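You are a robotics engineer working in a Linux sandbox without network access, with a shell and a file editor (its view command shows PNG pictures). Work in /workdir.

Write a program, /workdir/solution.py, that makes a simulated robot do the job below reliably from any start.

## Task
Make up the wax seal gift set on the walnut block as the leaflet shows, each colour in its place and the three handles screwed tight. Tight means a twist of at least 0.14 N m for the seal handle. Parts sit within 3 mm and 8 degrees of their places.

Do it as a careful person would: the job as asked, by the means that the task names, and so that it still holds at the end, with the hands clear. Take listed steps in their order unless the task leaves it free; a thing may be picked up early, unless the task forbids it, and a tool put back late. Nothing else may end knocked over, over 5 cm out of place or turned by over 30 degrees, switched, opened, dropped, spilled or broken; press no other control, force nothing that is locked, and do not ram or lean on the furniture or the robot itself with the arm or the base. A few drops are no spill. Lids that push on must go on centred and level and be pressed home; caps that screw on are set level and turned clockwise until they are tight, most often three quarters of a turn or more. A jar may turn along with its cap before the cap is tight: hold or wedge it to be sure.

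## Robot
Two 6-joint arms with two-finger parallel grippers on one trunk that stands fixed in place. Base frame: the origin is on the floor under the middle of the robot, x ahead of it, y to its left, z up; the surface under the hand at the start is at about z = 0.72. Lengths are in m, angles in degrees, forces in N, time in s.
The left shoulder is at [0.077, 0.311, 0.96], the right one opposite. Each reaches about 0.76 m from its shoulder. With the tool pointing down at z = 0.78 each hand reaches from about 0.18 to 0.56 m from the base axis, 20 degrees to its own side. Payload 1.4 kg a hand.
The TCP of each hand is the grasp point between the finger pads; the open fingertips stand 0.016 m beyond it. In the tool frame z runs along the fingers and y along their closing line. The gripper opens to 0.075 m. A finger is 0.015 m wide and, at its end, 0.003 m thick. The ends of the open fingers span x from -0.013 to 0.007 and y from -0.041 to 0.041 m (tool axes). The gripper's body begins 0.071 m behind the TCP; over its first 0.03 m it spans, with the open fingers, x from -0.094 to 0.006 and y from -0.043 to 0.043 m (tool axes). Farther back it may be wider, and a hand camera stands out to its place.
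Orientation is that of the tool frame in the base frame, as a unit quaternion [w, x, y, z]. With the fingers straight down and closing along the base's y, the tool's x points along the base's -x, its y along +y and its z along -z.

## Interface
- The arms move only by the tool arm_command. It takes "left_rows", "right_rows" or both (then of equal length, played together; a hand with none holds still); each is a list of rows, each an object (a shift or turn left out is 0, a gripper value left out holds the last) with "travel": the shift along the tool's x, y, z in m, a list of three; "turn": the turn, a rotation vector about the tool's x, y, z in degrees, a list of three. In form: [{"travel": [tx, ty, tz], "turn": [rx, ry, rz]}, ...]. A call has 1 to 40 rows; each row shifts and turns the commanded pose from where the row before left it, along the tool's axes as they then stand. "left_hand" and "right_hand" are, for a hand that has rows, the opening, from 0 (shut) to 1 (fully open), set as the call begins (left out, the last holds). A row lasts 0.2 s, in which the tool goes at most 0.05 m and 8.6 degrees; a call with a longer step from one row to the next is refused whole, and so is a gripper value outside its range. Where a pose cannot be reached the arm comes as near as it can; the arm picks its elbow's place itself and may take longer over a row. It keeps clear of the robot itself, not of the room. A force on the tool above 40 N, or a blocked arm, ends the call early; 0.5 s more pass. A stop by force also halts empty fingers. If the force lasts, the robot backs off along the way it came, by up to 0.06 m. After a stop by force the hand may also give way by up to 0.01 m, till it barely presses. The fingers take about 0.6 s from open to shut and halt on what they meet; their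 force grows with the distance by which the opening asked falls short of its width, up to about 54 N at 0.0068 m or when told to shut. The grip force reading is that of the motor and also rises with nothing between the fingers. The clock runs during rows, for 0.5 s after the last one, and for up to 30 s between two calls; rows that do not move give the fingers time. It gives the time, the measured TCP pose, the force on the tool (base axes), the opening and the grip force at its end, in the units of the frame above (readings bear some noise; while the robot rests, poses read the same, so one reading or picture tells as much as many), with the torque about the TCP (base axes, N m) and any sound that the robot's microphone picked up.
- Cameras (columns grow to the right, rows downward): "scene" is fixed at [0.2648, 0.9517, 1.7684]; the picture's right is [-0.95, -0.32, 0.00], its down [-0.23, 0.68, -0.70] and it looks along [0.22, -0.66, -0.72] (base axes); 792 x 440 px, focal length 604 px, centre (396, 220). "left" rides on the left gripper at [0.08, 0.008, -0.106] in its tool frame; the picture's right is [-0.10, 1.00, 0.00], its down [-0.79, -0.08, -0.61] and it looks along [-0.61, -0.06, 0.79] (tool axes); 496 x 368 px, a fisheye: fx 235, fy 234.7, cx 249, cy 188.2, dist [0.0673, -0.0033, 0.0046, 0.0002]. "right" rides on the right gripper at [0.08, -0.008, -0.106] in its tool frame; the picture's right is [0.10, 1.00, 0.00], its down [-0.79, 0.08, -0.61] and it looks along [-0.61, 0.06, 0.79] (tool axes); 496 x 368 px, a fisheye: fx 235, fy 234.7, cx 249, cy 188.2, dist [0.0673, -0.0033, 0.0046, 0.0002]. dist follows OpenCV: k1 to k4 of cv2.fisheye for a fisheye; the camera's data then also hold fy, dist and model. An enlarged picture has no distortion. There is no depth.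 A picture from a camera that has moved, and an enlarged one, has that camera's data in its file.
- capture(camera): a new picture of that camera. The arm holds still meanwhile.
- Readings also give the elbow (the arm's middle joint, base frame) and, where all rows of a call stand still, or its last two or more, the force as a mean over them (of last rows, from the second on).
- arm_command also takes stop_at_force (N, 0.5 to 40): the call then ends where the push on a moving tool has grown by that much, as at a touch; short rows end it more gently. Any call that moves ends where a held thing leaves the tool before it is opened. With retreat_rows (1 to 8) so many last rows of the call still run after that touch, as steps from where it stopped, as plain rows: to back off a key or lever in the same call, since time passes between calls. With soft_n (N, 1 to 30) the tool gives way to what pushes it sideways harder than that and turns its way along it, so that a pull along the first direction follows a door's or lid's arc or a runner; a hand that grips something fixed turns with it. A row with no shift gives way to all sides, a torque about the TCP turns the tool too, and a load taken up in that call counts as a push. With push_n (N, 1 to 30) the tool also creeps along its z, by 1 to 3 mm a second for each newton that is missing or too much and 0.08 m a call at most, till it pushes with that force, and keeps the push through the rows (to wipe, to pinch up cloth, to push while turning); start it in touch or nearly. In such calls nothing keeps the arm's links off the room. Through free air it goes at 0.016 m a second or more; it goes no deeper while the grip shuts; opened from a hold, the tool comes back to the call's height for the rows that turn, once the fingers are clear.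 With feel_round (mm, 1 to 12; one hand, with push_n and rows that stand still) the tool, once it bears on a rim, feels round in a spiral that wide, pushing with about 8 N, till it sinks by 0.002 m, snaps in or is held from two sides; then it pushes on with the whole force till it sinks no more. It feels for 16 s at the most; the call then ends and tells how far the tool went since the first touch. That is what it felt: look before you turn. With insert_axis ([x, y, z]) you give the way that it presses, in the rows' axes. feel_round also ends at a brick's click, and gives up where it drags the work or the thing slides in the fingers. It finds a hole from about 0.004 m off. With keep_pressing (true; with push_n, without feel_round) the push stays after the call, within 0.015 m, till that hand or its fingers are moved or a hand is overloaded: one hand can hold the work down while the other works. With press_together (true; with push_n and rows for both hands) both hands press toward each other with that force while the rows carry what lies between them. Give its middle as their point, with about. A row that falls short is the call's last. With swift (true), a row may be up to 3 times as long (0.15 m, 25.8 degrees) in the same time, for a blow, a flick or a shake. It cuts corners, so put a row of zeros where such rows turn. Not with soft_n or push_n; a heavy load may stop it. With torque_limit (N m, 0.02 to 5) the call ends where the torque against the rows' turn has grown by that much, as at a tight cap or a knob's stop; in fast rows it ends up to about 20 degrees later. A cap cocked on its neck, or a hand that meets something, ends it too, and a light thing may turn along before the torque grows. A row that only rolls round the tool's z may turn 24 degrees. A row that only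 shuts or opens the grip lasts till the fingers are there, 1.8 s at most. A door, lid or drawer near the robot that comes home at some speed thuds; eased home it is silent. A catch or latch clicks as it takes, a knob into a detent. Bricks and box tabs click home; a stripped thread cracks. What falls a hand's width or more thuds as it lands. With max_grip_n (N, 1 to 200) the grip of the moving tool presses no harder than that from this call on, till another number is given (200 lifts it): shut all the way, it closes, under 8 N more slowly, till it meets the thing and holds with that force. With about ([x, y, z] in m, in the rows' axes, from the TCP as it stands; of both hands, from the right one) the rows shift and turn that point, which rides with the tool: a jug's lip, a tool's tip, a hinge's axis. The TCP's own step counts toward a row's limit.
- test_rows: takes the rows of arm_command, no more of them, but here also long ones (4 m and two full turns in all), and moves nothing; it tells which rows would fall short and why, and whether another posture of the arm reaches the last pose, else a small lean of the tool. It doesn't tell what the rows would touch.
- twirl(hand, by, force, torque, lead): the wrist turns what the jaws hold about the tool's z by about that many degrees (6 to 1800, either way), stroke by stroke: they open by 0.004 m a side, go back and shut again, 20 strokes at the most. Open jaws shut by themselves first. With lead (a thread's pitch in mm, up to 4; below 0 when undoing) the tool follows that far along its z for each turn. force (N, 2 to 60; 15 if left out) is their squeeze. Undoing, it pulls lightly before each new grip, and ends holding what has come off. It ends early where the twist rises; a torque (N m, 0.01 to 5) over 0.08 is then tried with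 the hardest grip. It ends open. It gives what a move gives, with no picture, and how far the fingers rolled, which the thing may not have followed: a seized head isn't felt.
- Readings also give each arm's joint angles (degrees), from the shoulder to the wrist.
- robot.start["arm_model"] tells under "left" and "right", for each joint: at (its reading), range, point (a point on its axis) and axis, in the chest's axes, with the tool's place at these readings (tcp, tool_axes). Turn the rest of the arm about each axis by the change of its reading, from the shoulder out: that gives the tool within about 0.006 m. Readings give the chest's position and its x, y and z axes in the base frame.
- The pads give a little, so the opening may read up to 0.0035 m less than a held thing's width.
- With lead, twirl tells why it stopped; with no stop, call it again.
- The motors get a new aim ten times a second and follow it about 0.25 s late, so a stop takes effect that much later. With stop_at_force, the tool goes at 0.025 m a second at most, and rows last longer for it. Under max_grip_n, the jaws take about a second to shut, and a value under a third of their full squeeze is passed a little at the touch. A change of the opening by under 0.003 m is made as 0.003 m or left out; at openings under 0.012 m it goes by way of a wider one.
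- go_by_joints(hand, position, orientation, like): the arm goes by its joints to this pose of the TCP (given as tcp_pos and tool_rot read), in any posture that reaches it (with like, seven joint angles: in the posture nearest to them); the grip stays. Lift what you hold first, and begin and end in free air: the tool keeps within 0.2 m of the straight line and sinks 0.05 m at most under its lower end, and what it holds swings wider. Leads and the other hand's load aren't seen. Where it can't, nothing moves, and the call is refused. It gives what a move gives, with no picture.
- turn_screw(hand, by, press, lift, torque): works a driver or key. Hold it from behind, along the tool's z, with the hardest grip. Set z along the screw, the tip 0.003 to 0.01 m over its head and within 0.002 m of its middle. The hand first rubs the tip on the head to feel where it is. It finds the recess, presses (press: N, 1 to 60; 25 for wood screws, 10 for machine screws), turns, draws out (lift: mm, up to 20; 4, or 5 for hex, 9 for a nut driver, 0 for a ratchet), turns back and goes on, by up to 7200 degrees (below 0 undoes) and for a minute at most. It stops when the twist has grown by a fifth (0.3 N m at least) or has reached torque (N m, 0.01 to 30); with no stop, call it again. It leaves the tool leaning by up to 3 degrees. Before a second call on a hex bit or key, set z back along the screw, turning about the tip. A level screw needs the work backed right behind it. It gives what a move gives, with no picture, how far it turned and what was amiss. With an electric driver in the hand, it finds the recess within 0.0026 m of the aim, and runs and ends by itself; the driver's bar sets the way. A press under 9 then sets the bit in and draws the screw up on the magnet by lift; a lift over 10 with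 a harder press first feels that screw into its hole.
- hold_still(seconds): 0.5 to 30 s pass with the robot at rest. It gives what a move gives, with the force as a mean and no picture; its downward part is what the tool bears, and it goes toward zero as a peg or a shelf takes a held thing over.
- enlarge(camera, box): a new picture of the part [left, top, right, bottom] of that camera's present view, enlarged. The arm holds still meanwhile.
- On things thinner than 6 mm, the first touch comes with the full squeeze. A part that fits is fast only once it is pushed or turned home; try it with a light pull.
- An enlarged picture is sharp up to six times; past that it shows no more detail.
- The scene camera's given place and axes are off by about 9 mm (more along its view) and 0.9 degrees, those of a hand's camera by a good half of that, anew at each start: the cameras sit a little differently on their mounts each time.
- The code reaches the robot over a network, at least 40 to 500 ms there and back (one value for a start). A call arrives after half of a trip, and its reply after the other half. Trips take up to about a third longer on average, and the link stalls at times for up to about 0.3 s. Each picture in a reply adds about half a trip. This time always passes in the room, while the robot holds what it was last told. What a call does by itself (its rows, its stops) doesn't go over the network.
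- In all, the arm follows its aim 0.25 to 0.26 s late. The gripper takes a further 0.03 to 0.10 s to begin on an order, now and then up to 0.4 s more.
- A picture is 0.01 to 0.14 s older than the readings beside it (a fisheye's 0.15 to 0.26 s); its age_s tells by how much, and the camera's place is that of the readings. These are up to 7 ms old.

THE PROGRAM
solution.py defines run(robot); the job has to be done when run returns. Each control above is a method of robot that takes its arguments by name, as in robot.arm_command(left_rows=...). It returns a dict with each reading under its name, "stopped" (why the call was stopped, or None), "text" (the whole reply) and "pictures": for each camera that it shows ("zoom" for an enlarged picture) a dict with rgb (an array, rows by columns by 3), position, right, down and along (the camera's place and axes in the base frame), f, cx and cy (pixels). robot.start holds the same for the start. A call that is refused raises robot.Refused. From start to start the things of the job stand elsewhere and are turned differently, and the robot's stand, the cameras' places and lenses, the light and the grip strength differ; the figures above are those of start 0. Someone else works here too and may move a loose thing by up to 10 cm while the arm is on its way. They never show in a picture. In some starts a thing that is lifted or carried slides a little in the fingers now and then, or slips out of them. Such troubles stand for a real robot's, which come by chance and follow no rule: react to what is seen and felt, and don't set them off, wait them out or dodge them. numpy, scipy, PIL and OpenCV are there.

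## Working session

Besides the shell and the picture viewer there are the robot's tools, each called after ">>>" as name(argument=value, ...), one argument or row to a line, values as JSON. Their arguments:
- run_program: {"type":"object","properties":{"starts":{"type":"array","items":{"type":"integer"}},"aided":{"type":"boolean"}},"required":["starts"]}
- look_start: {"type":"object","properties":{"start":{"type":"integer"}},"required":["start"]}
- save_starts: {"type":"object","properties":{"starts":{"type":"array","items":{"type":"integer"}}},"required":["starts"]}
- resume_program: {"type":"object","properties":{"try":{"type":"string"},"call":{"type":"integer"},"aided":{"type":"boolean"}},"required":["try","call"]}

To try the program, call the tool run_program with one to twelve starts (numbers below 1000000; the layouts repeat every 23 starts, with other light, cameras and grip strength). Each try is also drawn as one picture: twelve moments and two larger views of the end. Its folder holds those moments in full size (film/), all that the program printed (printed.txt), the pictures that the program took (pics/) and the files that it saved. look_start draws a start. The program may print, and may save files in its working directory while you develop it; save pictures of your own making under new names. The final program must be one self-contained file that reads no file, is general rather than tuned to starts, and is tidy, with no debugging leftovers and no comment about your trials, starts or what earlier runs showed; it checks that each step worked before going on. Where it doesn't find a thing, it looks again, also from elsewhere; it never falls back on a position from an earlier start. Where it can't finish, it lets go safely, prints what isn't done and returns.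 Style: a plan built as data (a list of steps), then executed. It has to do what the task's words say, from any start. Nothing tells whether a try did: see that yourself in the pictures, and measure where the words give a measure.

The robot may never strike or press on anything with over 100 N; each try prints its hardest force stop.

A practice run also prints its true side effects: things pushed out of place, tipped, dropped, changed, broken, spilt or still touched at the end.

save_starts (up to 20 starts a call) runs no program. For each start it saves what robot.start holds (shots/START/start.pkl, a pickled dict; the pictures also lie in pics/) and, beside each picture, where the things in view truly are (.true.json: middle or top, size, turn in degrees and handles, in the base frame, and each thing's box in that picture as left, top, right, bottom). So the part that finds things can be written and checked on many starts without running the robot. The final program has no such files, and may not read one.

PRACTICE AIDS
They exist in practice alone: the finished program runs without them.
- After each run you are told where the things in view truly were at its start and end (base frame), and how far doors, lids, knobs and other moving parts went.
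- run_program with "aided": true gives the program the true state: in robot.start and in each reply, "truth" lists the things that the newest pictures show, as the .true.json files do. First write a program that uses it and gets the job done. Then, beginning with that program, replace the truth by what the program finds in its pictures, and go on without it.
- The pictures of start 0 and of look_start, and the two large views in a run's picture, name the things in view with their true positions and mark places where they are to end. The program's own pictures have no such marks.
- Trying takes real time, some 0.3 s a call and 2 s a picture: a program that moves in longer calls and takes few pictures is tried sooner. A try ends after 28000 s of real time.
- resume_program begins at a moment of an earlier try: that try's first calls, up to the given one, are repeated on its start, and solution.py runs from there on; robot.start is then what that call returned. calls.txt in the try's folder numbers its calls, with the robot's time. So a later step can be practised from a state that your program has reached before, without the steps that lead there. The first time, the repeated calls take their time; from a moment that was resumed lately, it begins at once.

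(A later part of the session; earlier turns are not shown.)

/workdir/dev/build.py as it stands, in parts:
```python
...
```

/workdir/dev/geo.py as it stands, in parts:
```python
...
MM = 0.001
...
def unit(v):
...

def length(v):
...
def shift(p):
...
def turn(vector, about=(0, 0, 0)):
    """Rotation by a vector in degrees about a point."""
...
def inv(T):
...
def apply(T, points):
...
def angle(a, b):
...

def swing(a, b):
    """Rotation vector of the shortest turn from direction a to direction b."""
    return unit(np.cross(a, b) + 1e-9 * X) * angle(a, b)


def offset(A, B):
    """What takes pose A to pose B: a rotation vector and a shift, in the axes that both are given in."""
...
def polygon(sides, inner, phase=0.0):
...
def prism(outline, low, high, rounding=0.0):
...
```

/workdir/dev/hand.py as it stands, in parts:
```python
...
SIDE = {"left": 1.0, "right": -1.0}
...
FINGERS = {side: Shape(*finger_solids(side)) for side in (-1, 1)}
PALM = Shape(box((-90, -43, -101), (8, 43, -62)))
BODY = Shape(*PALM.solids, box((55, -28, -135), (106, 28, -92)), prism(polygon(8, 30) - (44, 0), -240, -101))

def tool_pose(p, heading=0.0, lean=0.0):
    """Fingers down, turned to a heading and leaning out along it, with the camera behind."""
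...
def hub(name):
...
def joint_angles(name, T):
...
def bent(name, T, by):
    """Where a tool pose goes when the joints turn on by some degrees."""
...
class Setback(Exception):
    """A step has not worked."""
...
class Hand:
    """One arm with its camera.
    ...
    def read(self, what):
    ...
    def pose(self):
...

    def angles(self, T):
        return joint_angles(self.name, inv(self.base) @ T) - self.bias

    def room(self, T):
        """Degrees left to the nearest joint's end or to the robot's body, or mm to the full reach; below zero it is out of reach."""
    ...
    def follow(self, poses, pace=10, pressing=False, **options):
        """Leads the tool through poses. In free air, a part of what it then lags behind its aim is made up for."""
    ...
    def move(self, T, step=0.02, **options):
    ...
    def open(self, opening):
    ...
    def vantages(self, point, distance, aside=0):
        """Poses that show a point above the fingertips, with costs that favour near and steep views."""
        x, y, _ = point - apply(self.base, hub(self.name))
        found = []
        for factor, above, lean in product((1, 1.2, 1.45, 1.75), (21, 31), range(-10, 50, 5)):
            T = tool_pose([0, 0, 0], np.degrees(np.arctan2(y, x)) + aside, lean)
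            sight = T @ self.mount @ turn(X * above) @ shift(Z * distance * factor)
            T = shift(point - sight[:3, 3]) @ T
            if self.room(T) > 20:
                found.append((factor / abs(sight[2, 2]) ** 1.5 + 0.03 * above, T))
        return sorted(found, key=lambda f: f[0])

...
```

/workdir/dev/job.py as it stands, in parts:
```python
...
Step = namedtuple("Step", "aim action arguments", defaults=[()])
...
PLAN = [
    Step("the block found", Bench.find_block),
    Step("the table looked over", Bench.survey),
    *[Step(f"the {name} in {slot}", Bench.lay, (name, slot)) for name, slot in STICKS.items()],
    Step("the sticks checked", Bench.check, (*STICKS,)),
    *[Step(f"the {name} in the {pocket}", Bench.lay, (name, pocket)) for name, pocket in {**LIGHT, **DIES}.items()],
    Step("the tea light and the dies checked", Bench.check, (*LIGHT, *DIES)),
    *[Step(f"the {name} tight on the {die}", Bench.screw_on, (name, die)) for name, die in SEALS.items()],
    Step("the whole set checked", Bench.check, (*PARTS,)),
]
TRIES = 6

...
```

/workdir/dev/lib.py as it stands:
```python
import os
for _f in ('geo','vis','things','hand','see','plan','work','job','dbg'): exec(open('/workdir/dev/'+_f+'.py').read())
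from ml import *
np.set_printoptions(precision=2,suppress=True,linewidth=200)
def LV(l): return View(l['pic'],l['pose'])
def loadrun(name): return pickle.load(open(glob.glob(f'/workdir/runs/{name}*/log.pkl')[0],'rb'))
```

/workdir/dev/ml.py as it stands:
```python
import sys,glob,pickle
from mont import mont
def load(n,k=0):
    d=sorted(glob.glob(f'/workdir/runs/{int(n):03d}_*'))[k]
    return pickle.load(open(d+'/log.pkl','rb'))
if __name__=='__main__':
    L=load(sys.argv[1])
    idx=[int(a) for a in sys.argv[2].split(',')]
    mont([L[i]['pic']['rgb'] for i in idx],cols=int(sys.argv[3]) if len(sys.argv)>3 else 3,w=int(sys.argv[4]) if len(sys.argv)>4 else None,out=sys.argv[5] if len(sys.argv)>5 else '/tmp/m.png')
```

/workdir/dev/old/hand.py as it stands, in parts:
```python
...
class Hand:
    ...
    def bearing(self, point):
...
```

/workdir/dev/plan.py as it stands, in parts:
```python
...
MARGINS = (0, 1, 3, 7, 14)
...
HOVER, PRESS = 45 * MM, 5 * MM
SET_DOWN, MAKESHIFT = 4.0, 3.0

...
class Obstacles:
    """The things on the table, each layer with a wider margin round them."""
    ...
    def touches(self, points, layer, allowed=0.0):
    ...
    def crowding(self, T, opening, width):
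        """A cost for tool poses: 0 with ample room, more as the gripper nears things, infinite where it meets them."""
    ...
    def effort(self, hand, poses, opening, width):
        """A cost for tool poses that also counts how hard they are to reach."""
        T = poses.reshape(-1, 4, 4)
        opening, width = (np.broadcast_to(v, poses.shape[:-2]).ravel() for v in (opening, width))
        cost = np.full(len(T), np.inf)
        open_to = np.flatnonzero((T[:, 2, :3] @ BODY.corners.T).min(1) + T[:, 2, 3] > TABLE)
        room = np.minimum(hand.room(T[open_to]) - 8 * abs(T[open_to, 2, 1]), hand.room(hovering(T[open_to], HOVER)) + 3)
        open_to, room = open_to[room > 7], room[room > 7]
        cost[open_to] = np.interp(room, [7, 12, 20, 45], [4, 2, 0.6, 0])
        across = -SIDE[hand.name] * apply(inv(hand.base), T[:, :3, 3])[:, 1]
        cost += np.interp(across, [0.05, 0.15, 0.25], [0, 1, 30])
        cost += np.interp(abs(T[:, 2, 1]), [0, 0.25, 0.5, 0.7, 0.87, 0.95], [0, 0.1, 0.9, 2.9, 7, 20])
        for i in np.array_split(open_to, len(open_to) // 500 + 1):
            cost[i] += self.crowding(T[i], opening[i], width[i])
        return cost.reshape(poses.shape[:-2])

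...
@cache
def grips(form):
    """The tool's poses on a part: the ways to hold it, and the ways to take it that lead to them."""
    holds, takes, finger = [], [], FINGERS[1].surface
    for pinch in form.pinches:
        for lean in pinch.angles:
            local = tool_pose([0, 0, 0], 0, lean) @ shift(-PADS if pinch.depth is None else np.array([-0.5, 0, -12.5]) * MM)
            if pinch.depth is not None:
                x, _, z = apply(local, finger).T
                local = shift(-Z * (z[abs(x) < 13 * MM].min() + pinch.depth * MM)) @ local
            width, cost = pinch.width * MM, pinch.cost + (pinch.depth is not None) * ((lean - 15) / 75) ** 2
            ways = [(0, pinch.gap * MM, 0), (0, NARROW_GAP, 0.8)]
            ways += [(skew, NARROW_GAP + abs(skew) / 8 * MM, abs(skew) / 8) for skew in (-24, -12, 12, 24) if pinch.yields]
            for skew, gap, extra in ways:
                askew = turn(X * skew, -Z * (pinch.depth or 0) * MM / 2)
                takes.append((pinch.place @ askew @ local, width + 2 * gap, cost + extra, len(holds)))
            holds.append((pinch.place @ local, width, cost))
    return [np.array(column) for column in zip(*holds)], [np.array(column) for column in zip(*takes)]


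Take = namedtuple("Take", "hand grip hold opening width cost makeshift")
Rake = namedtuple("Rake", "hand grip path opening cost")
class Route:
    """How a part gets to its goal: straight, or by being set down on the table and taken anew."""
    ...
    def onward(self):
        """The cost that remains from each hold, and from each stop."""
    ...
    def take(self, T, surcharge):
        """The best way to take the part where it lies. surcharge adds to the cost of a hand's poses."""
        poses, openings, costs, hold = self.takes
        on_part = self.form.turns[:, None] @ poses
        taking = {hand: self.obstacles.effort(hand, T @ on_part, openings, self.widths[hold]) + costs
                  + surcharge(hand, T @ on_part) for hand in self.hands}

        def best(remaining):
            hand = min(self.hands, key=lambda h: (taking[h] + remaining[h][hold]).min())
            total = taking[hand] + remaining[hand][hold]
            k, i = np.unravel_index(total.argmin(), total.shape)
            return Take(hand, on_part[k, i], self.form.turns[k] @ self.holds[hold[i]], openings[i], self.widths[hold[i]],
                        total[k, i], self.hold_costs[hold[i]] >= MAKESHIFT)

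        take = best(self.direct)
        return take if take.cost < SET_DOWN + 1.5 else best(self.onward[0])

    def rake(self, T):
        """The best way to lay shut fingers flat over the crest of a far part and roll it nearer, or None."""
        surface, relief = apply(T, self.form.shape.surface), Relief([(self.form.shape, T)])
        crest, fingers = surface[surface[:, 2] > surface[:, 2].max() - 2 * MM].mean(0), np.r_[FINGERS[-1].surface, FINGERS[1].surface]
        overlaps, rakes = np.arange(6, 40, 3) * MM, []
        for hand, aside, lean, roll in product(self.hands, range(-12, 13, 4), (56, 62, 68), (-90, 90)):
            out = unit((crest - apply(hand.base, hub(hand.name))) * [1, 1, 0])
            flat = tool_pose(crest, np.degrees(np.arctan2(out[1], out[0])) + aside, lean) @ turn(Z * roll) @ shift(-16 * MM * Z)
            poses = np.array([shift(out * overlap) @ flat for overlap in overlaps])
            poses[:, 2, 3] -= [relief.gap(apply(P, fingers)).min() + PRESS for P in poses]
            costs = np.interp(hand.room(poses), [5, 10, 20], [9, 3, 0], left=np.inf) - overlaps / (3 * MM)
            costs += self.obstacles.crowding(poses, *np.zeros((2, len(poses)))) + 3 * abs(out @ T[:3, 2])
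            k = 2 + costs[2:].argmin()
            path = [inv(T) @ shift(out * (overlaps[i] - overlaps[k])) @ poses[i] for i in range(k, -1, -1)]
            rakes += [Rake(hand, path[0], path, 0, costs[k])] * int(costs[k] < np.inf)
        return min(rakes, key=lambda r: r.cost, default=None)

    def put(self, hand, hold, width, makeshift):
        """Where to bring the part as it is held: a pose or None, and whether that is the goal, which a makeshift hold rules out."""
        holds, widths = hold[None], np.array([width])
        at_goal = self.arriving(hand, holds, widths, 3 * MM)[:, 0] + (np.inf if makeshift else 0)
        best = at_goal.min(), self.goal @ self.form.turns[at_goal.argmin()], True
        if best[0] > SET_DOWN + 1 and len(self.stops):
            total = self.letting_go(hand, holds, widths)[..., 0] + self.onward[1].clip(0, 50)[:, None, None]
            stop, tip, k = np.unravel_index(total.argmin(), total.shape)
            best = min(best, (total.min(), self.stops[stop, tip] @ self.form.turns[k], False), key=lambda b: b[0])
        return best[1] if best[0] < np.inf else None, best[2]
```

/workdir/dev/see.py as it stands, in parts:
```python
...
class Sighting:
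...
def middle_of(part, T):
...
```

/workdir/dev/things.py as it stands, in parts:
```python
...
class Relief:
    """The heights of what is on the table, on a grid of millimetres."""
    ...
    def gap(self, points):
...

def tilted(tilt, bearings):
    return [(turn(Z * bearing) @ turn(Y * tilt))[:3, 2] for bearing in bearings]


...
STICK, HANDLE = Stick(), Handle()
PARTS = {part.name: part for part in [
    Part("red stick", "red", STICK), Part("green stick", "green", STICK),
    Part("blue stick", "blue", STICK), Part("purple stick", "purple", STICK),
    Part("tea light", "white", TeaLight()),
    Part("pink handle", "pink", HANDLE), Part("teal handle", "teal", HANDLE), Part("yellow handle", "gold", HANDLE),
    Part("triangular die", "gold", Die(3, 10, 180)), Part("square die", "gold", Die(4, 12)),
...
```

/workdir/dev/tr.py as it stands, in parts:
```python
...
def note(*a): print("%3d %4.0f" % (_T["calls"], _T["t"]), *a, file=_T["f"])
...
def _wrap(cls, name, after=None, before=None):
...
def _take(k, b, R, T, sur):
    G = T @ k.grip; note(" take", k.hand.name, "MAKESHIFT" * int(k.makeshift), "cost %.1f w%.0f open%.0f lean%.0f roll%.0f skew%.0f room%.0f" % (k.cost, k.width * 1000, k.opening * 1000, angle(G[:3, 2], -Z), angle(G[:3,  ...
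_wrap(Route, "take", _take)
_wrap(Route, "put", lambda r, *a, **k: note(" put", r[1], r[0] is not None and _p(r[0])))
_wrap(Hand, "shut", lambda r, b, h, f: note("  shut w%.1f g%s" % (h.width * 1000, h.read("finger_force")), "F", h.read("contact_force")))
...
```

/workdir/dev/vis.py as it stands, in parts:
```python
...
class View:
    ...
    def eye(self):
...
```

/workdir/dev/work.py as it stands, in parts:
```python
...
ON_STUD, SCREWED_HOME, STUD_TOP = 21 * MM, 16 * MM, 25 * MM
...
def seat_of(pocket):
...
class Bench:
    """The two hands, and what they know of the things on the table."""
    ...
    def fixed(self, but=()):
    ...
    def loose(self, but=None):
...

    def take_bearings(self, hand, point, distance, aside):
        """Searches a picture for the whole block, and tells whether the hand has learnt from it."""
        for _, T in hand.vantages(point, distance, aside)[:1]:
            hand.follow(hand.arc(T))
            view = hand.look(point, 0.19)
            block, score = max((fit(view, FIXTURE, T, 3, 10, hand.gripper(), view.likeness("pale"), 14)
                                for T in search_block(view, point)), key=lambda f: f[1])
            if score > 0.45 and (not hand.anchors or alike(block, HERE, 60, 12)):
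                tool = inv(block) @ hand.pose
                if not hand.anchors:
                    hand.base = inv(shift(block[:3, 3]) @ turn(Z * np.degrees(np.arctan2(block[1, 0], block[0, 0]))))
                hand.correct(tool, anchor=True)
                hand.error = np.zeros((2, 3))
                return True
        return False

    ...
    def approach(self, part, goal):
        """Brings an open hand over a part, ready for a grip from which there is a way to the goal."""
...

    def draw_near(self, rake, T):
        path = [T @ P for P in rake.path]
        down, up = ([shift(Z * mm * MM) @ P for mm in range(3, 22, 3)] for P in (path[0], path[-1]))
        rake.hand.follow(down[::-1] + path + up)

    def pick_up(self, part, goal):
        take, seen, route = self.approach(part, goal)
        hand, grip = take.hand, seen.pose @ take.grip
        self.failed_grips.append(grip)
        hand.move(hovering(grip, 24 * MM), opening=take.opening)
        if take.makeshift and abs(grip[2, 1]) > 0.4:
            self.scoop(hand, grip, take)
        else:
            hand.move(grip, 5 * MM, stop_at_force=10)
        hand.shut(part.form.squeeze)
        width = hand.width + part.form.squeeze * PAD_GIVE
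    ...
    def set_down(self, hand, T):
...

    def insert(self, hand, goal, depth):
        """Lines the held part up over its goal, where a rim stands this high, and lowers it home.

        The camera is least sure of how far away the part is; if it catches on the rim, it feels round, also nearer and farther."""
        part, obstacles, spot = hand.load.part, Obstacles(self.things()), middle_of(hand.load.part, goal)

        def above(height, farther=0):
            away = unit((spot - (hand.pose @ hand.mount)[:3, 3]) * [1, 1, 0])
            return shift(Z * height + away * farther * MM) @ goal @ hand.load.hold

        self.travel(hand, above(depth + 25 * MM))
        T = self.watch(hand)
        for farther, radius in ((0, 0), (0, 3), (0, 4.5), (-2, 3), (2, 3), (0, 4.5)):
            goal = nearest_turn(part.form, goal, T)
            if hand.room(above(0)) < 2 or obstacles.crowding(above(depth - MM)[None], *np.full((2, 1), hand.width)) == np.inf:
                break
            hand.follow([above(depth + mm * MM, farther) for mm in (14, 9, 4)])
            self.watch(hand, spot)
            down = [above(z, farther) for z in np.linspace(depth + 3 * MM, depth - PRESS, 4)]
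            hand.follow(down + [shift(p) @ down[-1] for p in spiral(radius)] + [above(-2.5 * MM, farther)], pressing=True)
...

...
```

View /tmp/m.png

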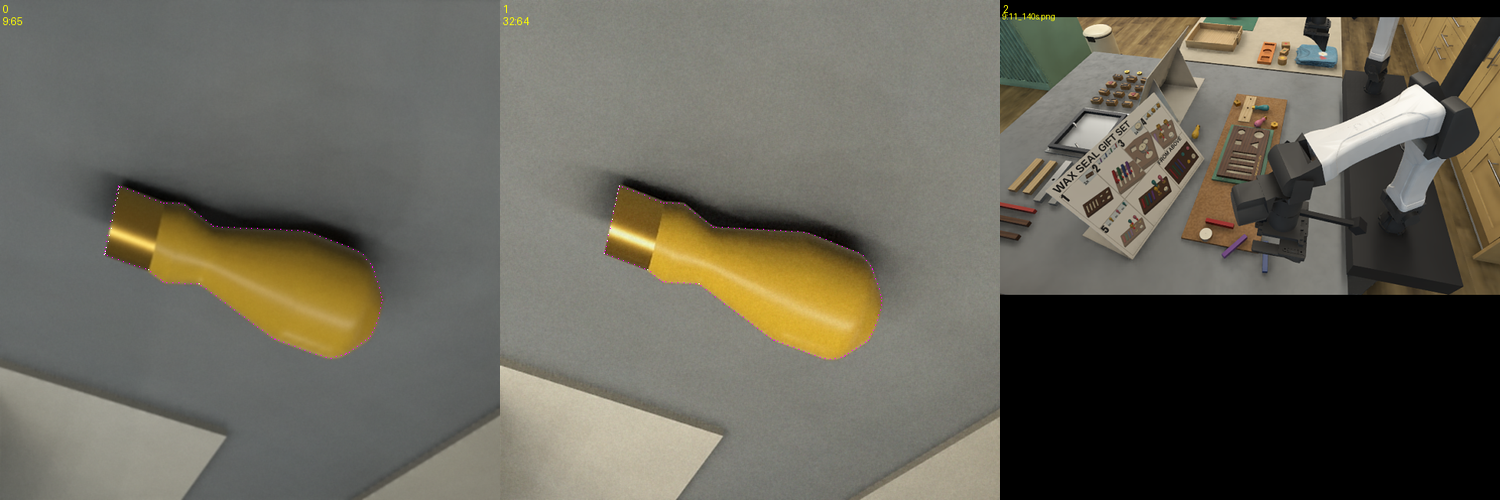

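```bash
cd /workdir/dev; cat > c65.py <<'E'
from lib import *
for run in (25,26,27):
  for d in sorted(glob.glob('/workdir/runs/%03d_start*'%run)):
    L=pickle.load(open(d+'/log.pkl','rb')); B=[t for v in L['views'] for t in v['truth'] or [] if 'walnut' in t['name']]
    if not B: continue
    o=np.array(B[0]['centre'])+[0,0,.01]
    out=d.split('/')[-1].ljust(12)
    for h in SIDE:
        v=[v for v in L['views'] if v['hand']==h][-1]
        out+=' | %s %s %s'%(h[0],v['bias'].round(1),((inv(v['base'])[:3,3]-o)*1000).round())
    print(out)
E
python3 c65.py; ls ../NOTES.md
```

```text
025_start0   | l [ 0.2  0.4 -0.9  4.4 -2.9 -0.7] [-17. -10.   5.] | r [-4.4  0.   0.5 -3.2  0.3 -4.6] [ 35. -37.  -3.]
025_start10  | l [-1.  -0.4  0.3  2.2  2.1 -0.4] [-9. -2.  4.] | r [ 0.7  1.8 -1.6 -2.3  0.3  0.7] [ 8. 12. -7.]
025_start11  | l [-0.6 -0.2 -0.   0.   0.6 -0.5] [ 0. -4.  1.] | r [-2.   1.  -1.3  1.   2.4 -1.7] [11. -8. -0.]
025_start2   | l [ 2.6 -0.4 -0.3 -3.9  2.7  3.9] [30. 33.  1.] | r [ 1.1  0.2  0.3  2.3 -2.2  0.3] [-13.   3.  -1.]
025_start3   | l [ 0.  -0.  -0.6 -2.8 -0.5 -0.5] [16. -3.  1.] | r [ 0.3  0.7 -0.2  2.5 -0.4  0.1] [-9.  4. -1.]
025_start5   | l [-1.8  0.7 -1.4  0.6 -0.1 -1.9] [ -9. -19.   2.] | r [-3.2  0.1 -0.1  1.5 -0.2 -3.3] [  8. -26.   2.]
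025_start6   | l [-0.8 -0.2  0.  -3.8 -0.3 -1.2] [ 13. -11.  -0.] | r [-0.1  0.6  0.4  2.4  0.  -0.1] [-8.  1. -4.]
025_start7   | l [-2.7 -0.  -0.6  1.1  2.5 -1.8] [-13. -16.   3.] | r [-2.2 -0.2  0.3 -0.7 -1.9 -3. ] [ 15. -25.   0.]
025_start8   | l [ 4.5  0.2 -0.4  0.1  3.2  6. ] [25. 50.  0.] | r [ 0.7  0.6  0.4  3.2 -2.1  0.2] [-14.   0.  -3.]
025_start9   | l [ 0.5  0.1 -0.9  1.2 -0.5  0.2] [2. 1. 4.] | r [ 0.6  0.7 -1.1 -5.6  0.2  0.7] [26.  8. -3.]
026_start10  | l [-1.1 -0.3  0.2  2.3  2.1 -0.5] [-10.  -3.   3.] | r [ 0.2  1.6 -1.2 -2.5  0.2  0.4] [10.  8. -7.]
026_start11  | l [-0.6 -0.1 -0.6  0.5  0.6 -0.4] [ 0. -4.  3.] | r [-2.1  0.5  0.   0.   2.  -1.7] [ 11. -10.  -2.]
026_start3   | l [ 0.  -0.  -1.7 -1.7 -0.6 -0.4] [15. -3.  6.] | r [-1.1  1.5  0.5  1.1  0.1 -1. ] [ -1.  -3. -10.]
026_start32  | l [ 1.1 -0.1 -0.1  0.7 -0.8  0.6] [3. 5. 3.] | r [-0.1  0.7 -2.4 -4.4  0.4  0.5] [30.  5.  4.]
026_start33  | l [-0.8 -0.2 -0.1  3.   1.7 -0.2] [-11.  -1.   5.] | r [-0.3  1.5 -1.3 -2.1  0.7 -0. ] [13.  4. -6.]
026_start34  | l [-0.7 -0.1 -0.6  0.2  0.5 -0.6] [ 1. -6.  4.] | r [-2.4  0.6 -0.4  0.5  2.5 -1.8] [ 11. -11.  -1.]
026_start55  | l [ 1.   0.   0.2  0.5 -0.8  0.6] [2. 5. 0.] | r [ 0.1  0.9 -2.1 -4.7  0.3  0.5] [29.  6.  1.]
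026_start56  | l [-0.6 -0.3  0.3  2.7  1.8 -0. ] [-11.   1.   3.] | r [ 0.   1.   0.3 -3.5  0.3  0.2] [10.  5. -9.]
026_start57  | l [-0.7 -0.3 -0.5  0.1  1.  -0.6] [ 2. -4.  5.] | r [-1.8  0.9 -0.8  0.5  1.9 -1.3] [13. -8. -4.]
026_start9   | l [ 0.7 -0.4  0.5  0.3 -0.5  0.4] [1. 3. 2.] | r [ 0.1  1.1 -2.2 -4.8  0.4  0.5] [29.  6. -1.]
027_start10  | l [-1.2 -0.5  0.4  2.2  2.1 -0.5] [-11.  -3.   3.] | r [ 0.3  1.6 -1.5 -2.3  0.2  0.5] [10.  9. -6.]
027_start11  | l [-0.6  0.  -0.7  0.5  0.6 -0.5] [ 0. -5.  3.] | r [-2.4  0.5  0.1 -0.   2.2 -1.9] [ 13. -12.  -2.]
027_start32  | l [ 1.1  0.  -0.1  0.7 -0.8  0.7] [3. 5. 2.] | r [ 0.   0.8 -2.4 -4.5  0.4  0.6] [29.  6.  3.]
027_start33  | l [-0.7 -0.3 -0.   2.9  1.6 -0.1] [-10.   1.   4.] | r [-0.3  1.6 -1.5 -2.   0.7 -0.1] [13.  5. -6.]
027_start34  | l [-0.7 -0.1 -0.6  0.2  0.5 -0.6] [ 1. -5.  4.] | r [-2.5  0.8 -0.4  0.3  2.6 -1.9] [ 13. -12.  -3.]
027_start9   | l [ 0.7 -0.3  0.4  0.4 -0.5  0.5] [1. 3. 2.] | r [ 0.1  1.1 -2.2 -4.7  0.3  0.5] [29.  6. -1.]
../NOTES.md
```

```bash
cd /workdir/dev; cat > c66.py <<'E'
from lib import *
from scipy.optimize import least_squares
def data(d,h):
    L=pickle.load(open(d+'/log.pkl','rb')); B=[t for v in L['views'] for t in v['truth'] or [] if 'walnut' in t['name']]
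    o=np.array(B[0]['centre'])+[0,0,.01]; D=[]
    for v in L['views']:
        if v['hand']==h and v.get('shown',0)>.2 and v['loc']>.4:
            q=joint_angles(h,v['reading'])
            if all(abs(q-p).max()>6 for p,_,_ in D): D.append((q,v['reading'],shift(o)@v['pose']@inv(v['mount'])))
    return D
def jac(h,R):
    J=np.array([np.r_[offset(R,bent(h,R,e))[1]*1000,offset(R,bent(h,R,e))[0]] for e in np.eye(6)]).T
    return J
if __name__=='__main__':
  tot={}
  for d in sorted(glob.glob('/workdir/runs/025_start*')):
    for h in SIDE:
        D=data(d,h)
        if len(D)<12: continue
        y=np.concatenate([np.r_[offset(R,T)[1]*1000,offset(R,T)[0]] for q,R,T in D]); Js=[jac(h,R) for q,R,T in D]
        P=np.diag([1,1,1,0,0,0.]); I=np.eye(6)
        def tool(R): return np.block([[R[:3,:3],np.zeros((3,3))],[np.zeros((3,3)),R[:3,:3]]])
        M={'M1':([np.c_[I[:,:3],J] for J in Js],[30]*3+[5,3,3,3,3,3]),
           'M2':([np.c_[I[:,:3],(I-P)@J] for J in Js],[5]*3+[3]*6),
           'M2t':([np.c_[I[:,:3],(I-P)@J,tool(R)] for J,(q,R,T) in zip(Js,D)],[5]*3+[3]*6+[2]*3+[1]*3),
           'M1t':([np.c_[I[:,:3],J,tool(R)] for J,(q,R,T) in zip(Js,D)],[30]*3+[3]*6+[2]*3+[1]*3),
           'M3':([np.c_[I[:,:3],(I-P)@J,P@J] for J in Js],[5]*3+[3]*6+[1]*6),
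           'M4':([np.c_[I[:,:3],I[:,3:],tool(R)] for J,(q,R,T) in zip(Js,D)],[5]*3+[3]*3+[2]*3+[3]*3)}
        out=d.split('/')[-1].ljust(12)+h[0]+' n%d'%len(D)+' rawpos %s'%np.sqrt((y.reshape(-1,6)**2).mean(0))[:3].round(0)
        w=np.tile([1/1.5]*3+[1/.45]*3,len(D))
        for k,(H,s) in M.items():
            H=np.concatenate(H); x=np.linalg.solve((H*w[:,None]**2).T@H+np.diag(1/np.array(s,float)**2),(H*w[:,None]**2).T@y); r=(y-H@x).reshape(-1,6)
            e=np.sqrt((r[:,:3]**2).sum(1).mean()),np.sqrt((r[:,3:]**2).sum(1).mean()); tot.setdefault(k,[]).append(e)
            out+=' | %s %.1f %.2f'%(k,*e)
        print(out)
  for k in tot: print(k,np.mean(tot[k],0))
E
OMP_NUM_THREADS=1 python3 c66.py
```

```text
025_start0  l n18 rawpos [ 2. 12.  9.] | M1 2.3 0.50 | M2 6.7 0.48 | M2t 6.4 0.47 | M1t 2.2 0.50 | M3 2.0 0.48 | M4 6.4 1.26
025_start0  r n16 rawpos [3. 4. 5.] | M1 1.9 0.35 | M2 3.3 0.30 | M2t 2.8 0.30 | M1t 1.8 0.32 | M3 1.9 0.30 | M4 2.8 0.42
025_start10 l n12 rawpos [1. 4. 4.] | M1 2.1 0.48 | M2 4.0 0.45 | M2t 3.4 0.37 | M1t 1.6 0.40 | M3 1.7 0.45 | M4 3.4 0.78
025_start11 l n30 rawpos [2. 2. 2.] | M1 2.8 0.50 | M2 2.8 0.47 | M2t 2.5 0.44 | M1t 2.5 0.49 | M3 2.1 0.47 | M4 2.5 0.42
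025_start2  l n14 rawpos [2. 7. 6.] | M1 2.0 0.40 | M2 4.4 0.38 | M2t 3.5 0.32 | M1t 1.5 0.36 | M3 1.8 0.38 | M4 3.5 0.85
025_start2  r n18 rawpos [3. 4. 8.] | M1 1.9 0.40 | M2 4.0 0.38 | M2t 3.8 0.34 | M1t 1.7 0.36 | M3 1.8 0.38 | M4 3.8 0.67
025_start3  l n23 rawpos [5. 4. 4.] | M1 2.8 0.46 | M2 4.9 0.41 | M2t 3.8 0.38 | M1t 2.6 0.43 | M3 2.6 0.41 | M4 3.8 1.04
025_start5  r n14 rawpos [3. 5. 4.] | M1 2.4 0.48 | M2 3.8 0.45 | M2t 3.2 0.44 | M1t 2.3 0.45 | M3 2.3 0.45 | M4 3.2 0.57
025_start6  l n15 rawpos [4. 5. 5.] | M1 2.3 0.38 | M2 3.5 0.36 | M2t 3.0 0.36 | M1t 2.0 0.37 | M3 2.2 0.36 | M4 3.0 0.61
025_start6  r n18 rawpos [3. 7. 7.] | M1 2.4 0.55 | M2 4.4 0.49 | M2t 4.0 0.41 | M1t 2.0 0.45 | M3 2.2 0.49 | M4 4.0 0.58
025_start7  l n17 rawpos [1. 1. 1.] | M1 1.8 0.58 | M2 1.8 0.49 | M2t 1.7 0.32 | M1t 1.5 0.32 | M3 1.5 0.49 | M4 1.7 0.37
025_start8  l n13 rawpos [2. 2. 1.] | M1 1.3 0.24 | M2 2.4 0.23 | M2t 1.6 0.22 | M1t 1.3 0.22 | M3 1.7 0.23 | M4 1.6 0.66
025_start8  r n12 rawpos [ 3.  6. 10.] | M1 1.9 0.49 | M2 5.6 0.47 | M2t 5.4 0.46 | M1t 1.7 0.48 | M3 1.9 0.47 | M4 5.4 0.96
025_start9  l n19 rawpos [3. 3. 2.] | M1 2.8 0.52 | M2 3.6 0.49 | M2t 3.2 0.45 | M1t 2.3 0.47 | M3 2.3 0.49 | M4 3.2 0.53
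025_start9  r n20 rawpos [ 8.  9. 10.] | M1 2.4 0.48 | M2 7.4 0.47 | M2t 6.6 0.45 | M1t 2.1 0.45 | M3 2.5 0.47 | M4 6.6 0.74
M1 [2.21 0.45]
M2 [4.16 0.42]
M2t [3.66 0.38]
M1t [1.95 0.41]
M3 [2.05 0.42]
M4 [3.66 0.7 ]
```

```bash
cd /workdir/dev; cat > c67.py <<'E'
from lib import *
def bench(run,start,step=-1):
    L=pickle.load(open('/workdir/runs/%03d_start%d/log.pkl'%(run,start),'rb')); S=L['marks'][step]
    b=Bench.__new__(Bench); b.hands=[]
    for n,d in zip(SIDE,S['hands']):
        h=Hand.__new__(Hand); h.name=n; h.__dict__.update(d); h.load=None; b.hands.append(h)
    b.sightings=[Sighting(PARTS[n],*r) for n,*r in S['sightings']]; b.placed=S['placed']; b.failed_grips=[]; b.upset=set()
    return b
if __name__=='__main__':
  for st in (9,32):
    b=bench(27,st); s=max((s for s in b.sightings if s.part.form is HANDLE and s.score>.25),key=lambda s:s.pose[0,3]); T=s.pose
    O=Obstacles(b.fixed()+b.loose(but=s))
    surface, relief = apply(T, HANDLE.shape.surface), Relief([(HANDLE.shape, T)]); fingers=np.r_[FINGERS[-1].surface, FINGERS[1].surface]
    for z in (62,16):
      crest=apply(T,z*MM*Z)+Z*.012
      for hand,lean,roll in product(b.hands,(62,68,72,76),(-90,90)):
        best=(-99,)
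        for aside in range(-12,13,2):
            out = unit((crest - apply(hand.base, hub(hand.name))) * [1, 1, 0])
            flat = tool_pose(crest, np.degrees(np.arctan2(out[1], out[0])) + aside, lean) @ turn(Z * roll) @ shift(-16 * MM * Z)
            ov=np.arange(-10,30,1.)
            poses = np.array([shift(out * o*MM) @ flat for o in ov]); poses[:,2,3]-= .006
            r=hand.room(poses); k=np.flatnonzero(r>3)
            if len(k): best=max(best,(ov[k[-1]],aside,O.crowding(poses[k[-1:]],np.zeros(1),np.zeros(1))[0],list(hand.angles(poses[k[-1]]).round())))
        print(st,z,hand.name,lean,roll,best)
E
OMP_NUM_THREADS=1 python3 c67.py | sed 's/np.float64//g' | head -32
```

```text
9 62 left 62 -90 ((6.0), 12, (0.6598844549258618), [(-26.0), (96.0), (23.0), (-1.0), (10.0), (-96.0)])
9 62 left 62 90 ((6.0), -10, (1.3773806076607218), [(-28.0), (97.0), (22.0), (-1.0), (-7.0), (94.0)])
9 62 left 68 -90 ((12.0), 12, (1.4120309673249776), [(-26.0), (99.0), (24.0), (-10.0), (11.0), (-95.0)])
9 62 left 68 90 ((12.0), -10, (4.432218588384207), [(-28.0), (99.0), (22.0), (-10.0), (-8.0), (93.0)])
9 62 left 72 -90 ((14.0), 12, (4.4315188190847135), [(-26.0), (101.0), (23.0), (-16.0), (11.0), (-94.0)])
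9 62 left 72 90 ((14.0), -12, (inf), [(-27.0), (101.0), (23.0), (-16.0), (-10.0), (93.0)])
9 62 left 76 -90 ((14.0), 12, (4.432976486857745), [(-26.0), (103.0), (23.0), (-22.0), (11.0), (-93.0)])
9 62 left 76 90 ((14.0), -12, (inf), [(-27.0), (103.0), (23.0), (-22.0), (-11.0), (92.0)])
9 62 right 62 -90 ((0.0), 12, (4.321481192730613), [(23.0), (96.0), (24.0), (4.0), (9.0), (-96.0)])
9 62 right 62 90 ((0.0), -10, (1.3037827592587508), [(20.0), (97.0), (22.0), (5.0), (-8.0), (94.0)])
9 62 right 68 -90 ((6.0), 12, (inf), [(22.0), (99.0), (24.0), (-4.0), (10.0), (-95.0)])
9 62 right 68 90 ((6.0), -10, (1.3577764304630757), [(20.0), (99.0), (22.0), (-4.0), (-8.0), (93.0)])
9 62 right 72 -90 ((8.0), 12, (inf), [(22.0), (101.0), (23.0), (-10.0), (10.0), (-94.0)])
9 62 right 72 90 ((8.0), -12, (4.376439022049232), [(21.0), (101.0), (23.0), (-10.0), (-11.0), (93.0)])
9 62 right 76 -90 ((8.0), 12, (inf), [(22.0), (103.0), (22.0), (-16.0), (11.0), (-93.0)])
9 62 right 76 90 ((8.0), -12, (4.377919104932219), [(21.0), (103.0), (22.0), (-16.0), (-11.0), (92.0)])
9 16 left 62 -90 (-99,)
9 16 left 62 90 (-99,)
9 16 left 68 -90 (-99,)
9 16 left 68 90 (-99,)
9 16 left 72 -90 (-99,)
9 16 left 72 90 (-99,)
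9 16 left 76 -90 (-99,)
9 16 left 76 90 (-99,)
9 16 right 62 -90 ((5.0), 12, (4.4823952718992555), [(19.0), (97.0), (24.0), (4.0), (9.0), (-96.0)])
9 16 right 62 90 ((5.0), -10, (1.464517668324588), [(17.0), (98.0), (22.0), (4.0), (-8.0), (94.0)])
9 16 right 68 -90 ((11.0), 12, (inf), [(19.0), (100.0), (23.0), (-4.0), (10.0), (-95.0)])
9 16 right 68 90 ((11.0), -12, (4.5180858170032066), [(17.0), (100.0), (23.0), (-4.0), (-11.0), (94.0)])
9 16 right 72 -90 ((12.0), 12, (inf), [(19.0), (101.0), (24.0), (-11.0), (10.0), (-94.0)])
9 16 right 72 90 ((12.0), -10, (inf), [(17.0), (102.0), (23.0), (-11.0), (-9.0), (92.0)])
9 16 right 76 -90 ((12.0), 12, (inf), [(19.0), (104.0), (22.0), (-16.0), (11.0), (-93.0)])
9 16 right 76 90 ((12.0), -12, (inf), [(18.0), (104.0), (22.0), (-16.0), (-11.0), (92.0)])
```

```bash
cd /workdir/dev; python3 - <<'E'
p=open('plan.py').read()
a=p.index('    def rake(self, T):'); b=p.index('    def put(self, hand, hold')
p=p[:a]+'''    def rake(self, T):
        """The best way to lay shut fingers flat over the crest of a far part and roll it nearer."""
        surface, relief = apply(T, self.form.shape.surface), Relief([(self.form.shape, T)])
        crest = surface[surface[:, 2] > surface[:, 2].max() - 2 * MM].mean(0)
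        overlaps, fingers, rakes = np.arange(2, 27, 3) * MM, np.r_[FINGERS[-1].surface, FINGERS[1].surface], []
        for hand, aside, lean, roll in product(self.hands, range(-12, 13, 4), (56, 62, 68), (-90, 90)):
            out = hand.outward(crest)
            flat = tool_pose(crest, bearing(out) + aside, lean) @ turn(Z * roll) @ shift(-16 * MM * Z)
            poses = np.array([shift(unit(out) * overlap) @ flat for overlap in overlaps])
            poses[:, 2, 3] -= [relief.gap(apply(P, fingers)).min() + PRESS for P in poses]
            blocked = self.obstacles.touches(surface - unit(out) * overlaps[:, None, None], 3, 7 * MM + 3 * MM)
            costs = AWKWARD + np.interp(hand.room(poses), [3, 15], [2, 0], left=np.inf) - overlaps / (12 * MM) + 6 * blocked
            costs += self.obstacles.crowding(poses, *np.zeros((2, len(poses)))) / 2 + abs(unit(out) @ T[:3, 2])
            k = 2 + costs[2:].argmin()
            path = [inv(T) @ shift(unit(out) * (overlaps[i] - overlaps[k])) @ poses[i] for i in range(k, -1, -1)]
            rakes.append(Rake(hand, path[0], path, 0, costs[k] + 20 * (not remote(self.hands, crest))))
        return min(rakes, key=lambda r: r.cost)

'''+p[b:]
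p=p.replace('SET_DOWN, MAKESHIFT = 4.0, 3.0','SET_DOWN, MAKESHIFT, AWKWARD = 4.0, 3.0, 11.5')
p=p.replace('''            return Take(hand, on_part[k, i], self.form.turns[k] @ self.holds[hold[i]], openings[i], self.widths[hold[i]],
                        total[k, i], self.hold_costs[hold[i]] >= MAKESHIFT)

        take = best(self.direct)
        return take if take.cost < SET_DOWN + 1.5 else best(self.onward[0])
''','''            return total[k, i], Take(hand, on_part[k, i], self.form.turns[k] @ self.holds[hold[i]], openings[i],
                                     self.widths[hold[i]], taking[hand][k, i], self.hold_costs[hold[i]] >= MAKESHIFT)

        total, take = best(self.direct)
        if total > SET_DOWN + 1.5:
            total, take = best(self.onward[0])
        take = take if total < np.inf else take._replace(cost=np.inf)
        return take if take.cost < AWKWARD else min(take, self.rake(T), key=lambda way: way.cost)
''')
p=p.replace('''        """The best way to take the part where it lies. surcharge adds to the cost of a hand's poses."""''','''        """The best way to take the part where it lies, or to rake it first. surcharge adds to the cost of a hand's poses."""''')
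p=p.replace('''@cache
def grips(form):''','''def remote(hands, point):
    return min(length(hand.outward(point)) for hand in hands) > 0.64


@cache
def grips(form):''')
open('plan.py','w').write(p)
g=open('geo.py').read()
g=g.replace('''def swing(a, b):''','''def bearing(v):
    return np.degrees(np.arctan2(v[1], v[0]))


def swing(a, b):''')
open('geo.py','w').write(g)
h=open('hand.py').read()
h=h.replace('prism(polygon(8, 30) - (44, 0), -240, -101)','prism(polygon(8, 30) - (44, 0), -330, -101)')
h=h.replace('''    def angles(self, T):''','''    def outward(self, point):
        """The level way from the shoulder to a point."""
        return (point - apply(self.base, hub(self.name))) * [1, 1, 0]

    def angles(self, T):''')
h=h.replace('''        x, y, _ = point - apply(self.base, hub(self.name))
        found = []''','''        found = []''').replace('np.degrees(np.arctan2(y, x)) + aside, lean)','bearing(self.outward(point)) + aside, lean)')
open('hand.py','w').write(h)
t=open('things.py').read()
t=t.replace('''def tilted(tilt, bearings):
    return [(turn(Z * bearing) @ turn(Y * tilt))[:3, 2] for bearing in bearings]''','''def tilted(tilt, headings):
    return [(turn(Z * heading) @ turn(Y * tilt))[:3, 2] for heading in headings]''').replace('bearings','headings')
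open('things.py','w').write(t)
w=open('work.py').read()
w=w.replace("turn(Z * np.degrees(np.arctan2(block[1, 0], block[0, 0]))))","turn(Z * bearing(block[:3, 0])))")
w=w.replace('''    def draw_near(self, rake, T):
        path = [T @ P for P in rake.path]
        down, up = ([shift(Z * mm * MM) @ P for mm in range(3, 22, 3)] for P in (path[0], path[-1]))
        rake.hand.follow(down[::-1] + path + up)

    def pick_up(self, part, goal):
        take, seen, route = self.approach(part, goal)
''','''    def draw_near(self, rake, T):
        path = [T @ P for P in rake.path]
        down, up = ([shift(Z * mm * MM) @ P for mm in range(3, 22, 3)] for P in (path[0], path[-1]))
        rake.hand.move(down[-1], 10 * MM)
        rake.hand.follow(down[::-1] + path + up)

    def pick_up(self, part, goal):
        for _ in range(8):
            take, seen, route = self.approach(part, goal)
            if isinstance(take, Take):
                break
            self.draw_near(take, seen.pose)
        else:
            raise Setback(f"the {part.name} stays out of reach")
''')
w=w.replace('''    def insert(self, hand, goal, depth):''','''    def gather(self):
        """Brings in the handles that have rolled far off, while none stands on the block in the arms' way."""
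        for part in [part for part in PARTS.values() if part.form is HANDLE]:
            seen = max((s for s in self.sightings if s.part is part), key=lambda s: s.score, default=None)
            if seen and remote(self.hands, middle_of(part, seen.pose)):
                take, route = self.pick_up(part, seat_of("square pocket") @ shift(Z * ON_STUD))
                T, _ = route.put(take.hand, take.hand.load.hold, take.hand.load.width, makeshift=True)
                if T is None:
                    raise Setback(f"there is no place for the {part.name}")
                self.set_down(take.hand, T)

    def insert(self, hand, goal, depth):''')
open('work.py','w').write(w)
j=open('job.py').read()
j=j.replace('''    *[Step(f"the {name} tight on''','''    Step("the handles within easy reach", Bench.gather),
    *[Step(f"the {name} tight on''').replace('TRIES = 6','TRIES = 8')
open('job.py','w').write(j)
r=open('tr.py').read()
r=r.replace('''    G = T @ k.grip; note(" take",''','''    G = T @ k.grip
    if isinstance(k, Rake): return note(" RAKE", k.hand.name, "cost %.1f n%d lean%.0f room%.0f" % (k.cost, len(k.path), angle(G[:3, 2], -Z), k.hand.room(G)), "at", middle_of(PARTS["pink handle"], T) * 1000)
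    note(" take",''')
r=r.replace('''_wrap(Route, "put",''','''_wrap(Bench, "draw_near", lambda r, *a: note(" DRAWN"))
_wrap(Route, "put",''')
open('tr.py','w').write(r)
E
grep -n "take.cost\|\.cost" *.py | grep -v "^c[0-9]" ; cat > c68.py <<'E'
from c67 import *
import time
for st in (9,32,10,33,11,34):
    b=bench(27,st); s=max((s for s in b.sightings if s.part.form is HANDLE and s.score>.25),key=lambda s:s.pose[0,3]); T=s.pose
    R=Route(HANDLE,seat_of("square pocket") @ shift(Z * ON_STUD),b.hands,Obstacles(b.fixed()+b.loose(but=s)))
    t=time.time(); R.onward; print(st,'onward %.1f'%(time.time()-t),[round(length(h.outward(middle_of(s.part,T))),3) for h in b.hands])
    for i in range(7):
        t=time.time(); k=R.take(T,lambda h,T:0); G=T@k.grip
        print('  ',type(k).__name__,k.hand.name,'cost %.1f lean%.0f tilt%.0f room%.0f'%(k.cost,angle(G[:3,2],-Z),angle(G[:3,1],Z)-90,k.hand.room(G)),middle_of(s.part,T)*1000,len(getattr(k,'path',[])),'t%.1f'%(time.time()-t))
        if isinstance(k,Take): break
        T=shift(((T@k.path[-1])[:3,3]-G[:3,3])*[.5,.5,0])@T
E
OMP_NUM_THREADS=1 python3 c68.py
```

```text
plan.py:99:            width, cost = pinch.width * MM, pinch.cost + (pinch.depth is not None) * ((lean - 15) / 75) ** 2
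plan.py:187:        return take if take.cost < AWKWARD else min(take, self.rake(T), key=lambda way: way.cost)
plan.py:205:        return min(rakes, key=lambda r: r.cost)
tr.py:75:    if isinstance(k, Rake): return note(" RAKE", k.hand.name, "cost %.1f n%d lean%.0f room%.0f" % (k.cost, len(k.path), angle(G[:3, 2], -Z), k.hand.room(G)), "at", middle_of(PARTS["pink handle"], T) * 1000)
tr.py:76:    note(" take", k.hand.name, "MAKESHIFT" * int(k.makeshift), "cost %.1f w%.0f open%.0f lean%.0f roll%.0f skew%.0f room%.0f" % (k.cost, k.width * 1000, k.opening * 1000, angle(G[:3, 2], -Z), angle(G[:3, 1], Z) - 90, length(offset(k.grip, k.hold)[0]), k.hand.room(G)))
work.py:250:            if take.cost == np.inf:
x1.py:12:        note("RAKE", r.hand.name, "cost %.1f n%d lean%.0f tilt%.0f room%.0f" % (r.cost, len(r.path), angle(G[:3, 2], -Z), angle(G[:3, 1], Z) - 90, r.hand.room(G)), "bulb", apply(seen.pose, 58 * MM * Z) * 1000, "axis", seen.pose[:3, 2] * 100)
9 onward 9.2 [np.float64(0.766), np.float64(0.754)]
   Rake left cost 13.4 lean68 tilt68 room7 [223.22 -77.82 -14.72] 3 t0.2
   Rake left cost 12.5 lean68 tilt68 room12 [217.81 -75.22 -14.72] 3 t0.2
   Rake left cost 11.9 lean68 tilt68 room15 [212.4  -72.62 -14.72] 4 t0.2
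   Rake left cost 11.2 lean68 tilt68 room14 [204.29 -68.72 -14.72] 7 t0.2
   Rake left cost 10.5 lean62 tilt62 room18 [188.07 -60.92 -14.72] 9 t0.2
   Take left cost 8.6 lean51 tilt-42 room28 [166.44 -50.53 -14.72] 0 t0.0
32 onward 8.7 [np.float64(0.766), np.float64(0.752)]
   Rake left cost 13.2 lean68 tilt68 room8 [222.88 -78.   -14.54] 3 t0.2
   Rake left cost 12.4 lean68 tilt68 room13 [217.48 -75.39 -14.54] 3 t0.2
   Rake left cost 11.8 lean68 tilt68 room15 [212.08 -72.78 -14.54] 4 t0.2
   Rake left cost 11.1 lean68 tilt68 room15 [203.98 -68.85 -14.54] 7 t0.2
   Rake left cost 10.5 lean62 tilt62 room19 [187.78 -61.01 -14.54] 9 t0.2
   Take left cost 8.6 lean51 tilt-42 room29 [166.18 -50.55 -14.54] 0 t0.0
10 onward 7.1 [np.float64(0.726), np.float64(0.727)]
   Rake left cost 10.2 lean68 tilt68 room16 [ 200.33 -157.37  -15.36] 9 t0.2
   Take left cost 10.9 lean49 tilt-47 room25 [ 178.62 -147.14  -15.36] 0 t0.0
33 onward 6.9 [np.float64(0.725), np.float64(0.726)]
   Rake left cost 10.2 lean68 tilt68 room17 [ 200.32 -157.25  -15.3 ] 9 t0.2
   Take left cost 11.1 lean48 tilt-48 room24 [ 178.62 -146.98  -15.3 ] 0 t0.0
11 onward 9.8 [np.float64(0.782), np.float64(0.705)]
   Rake right cost 10.6 lean62 tilt-62 room17 [ 165.61 -225.67  -14.75] 8 t0.2
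   Take right cost 10.3 lean50 tilt36 room18 [ 145.62 -232.1   -14.75] 0 t0.0
34 onward 9.7 [np.float64(0.783), np.float64(0.704)]
   Rake right cost 10.6 lean62 tilt-62 room18 [ 165.76 -225.86  -14.86] 8 t0.1
   Take right cost 9.8 lean54 tilt41 room31 [ 145.78 -232.34  -14.86] 0 t0.0
```

```bash
cd /workdir/dev; python3 - <<'E'
p=open('plan.py').read()
p=p.replace('''        return take if take.cost < AWKWARD else min(take, self.rake(T), key=lambda way: way.cost)
''','''        if total == np.inf or remote(self.hands, apply(T, self.form.shape.middle)):
            return min(take, self.rake(T), key=lambda way: way.cost)
        return take
''')
p=p.replace("costs[k] + 20 * (not remote(self.hands, crest))","costs[k]").replace("3, 7 * MM + 3 * MM)","4, (MARGINS[4] + 3) * MM)")
p=p.replace("MAKESHIFT, AWKWARD = 4.0, 3.0, 11.5","MAKESHIFT, RAKING = 4.0, 3.0, 12.0").replace("costs = AWKWARD +","costs = RAKING +")
p=p.replace("[0, 0.25, 0.5, 0.7, 0.87, 0.95], [0, 0.1, 0.9, 2.9, 7, 20]","[0, 0.25, 0.5, 0.7, 0.8, 0.95], [0, 0.1, 0.9, 2.9, 8, 25]")
open('plan.py','w').write(p)
E
OMP_NUM_THREADS=1 python3 c68.py | grep -v onward; cat > x1.py <<'E'

# ---- experiment: far handles only
PLAN[2:] = [s for s in PLAN if s.action is Bench.gather]
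E
python3 build.py limit=4 exp=x1
```

```text
   Rake left cost 13.9 lean68 tilt68 room7 [223.22 -77.82 -14.72] 3 t0.2
   Rake left cost 13.0 lean68 tilt68 room12 [217.81 -75.22 -14.72] 3 t0.1
   Rake left cost 12.4 lean68 tilt68 room15 [212.4  -72.62 -14.72] 4 t0.1
   Rake left cost 11.7 lean68 tilt68 room14 [204.29 -68.72 -14.72] 7 t0.2
   Rake left cost 11.0 lean62 tilt62 room18 [188.07 -60.92 -14.72] 9 t0.2
   Take left cost 8.6 lean51 tilt-42 room28 [166.44 -50.53 -14.72] 0 t0.2
   Rake left cost 13.7 lean68 tilt68 room8 [222.88 -78.   -14.54] 3 t0.2
   Rake left cost 12.9 lean68 tilt68 room13 [217.48 -75.39 -14.54] 3 t0.2
   Rake left cost 12.3 lean68 tilt68 room15 [212.08 -72.78 -14.54] 4 t0.2
   Rake left cost 11.6 lean68 tilt68 room15 [203.98 -68.85 -14.54] 7 t0.2
   Rake left cost 11.0 lean62 tilt62 room19 [187.78 -61.01 -14.54] 9 t0.2
   Take left cost 8.6 lean51 tilt-42 room29 [166.18 -50.55 -14.54] 0 t0.2
   Rake left cost 10.7 lean68 tilt68 room16 [ 200.33 -157.37  -15.36] 9 t0.2
   Rake left cost 10.3 lean56 tilt56 room21 [ 178.62 -147.14  -15.36] 9 t0.2
   Take left cost 9.3 lean42 tilt42 room28 [ 156.91 -136.91  -15.36] 0 t0.2
   Rake left cost 10.7 lean68 tilt68 room17 [ 200.32 -157.25  -15.3 ] 9 t0.2
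   Rake left cost 10.3 lean56 tilt56 room22 [ 178.62 -146.98  -15.3 ] 9 t0.2
   Take left cost 9.3 lean42 tilt42 room28 [ 156.93 -136.71  -15.3 ] 0 t0.2
   Rake right cost 11.4 lean62 tilt-62 room21 [ 165.61 -225.67  -14.75] 5 t0.2
   Take right cost 10.4 lean50 tilt36 room13 [ 154.19 -229.35  -14.75] 0 t0.2
   Rake right cost 11.2 lean56 tilt-56 room15 [ 165.76 -225.86  -14.86] 6 t0.2
   Take right cost 10.0 lean54 tilt41 room26 [ 151.49 -230.49  -14.86] 0 t0.2
```

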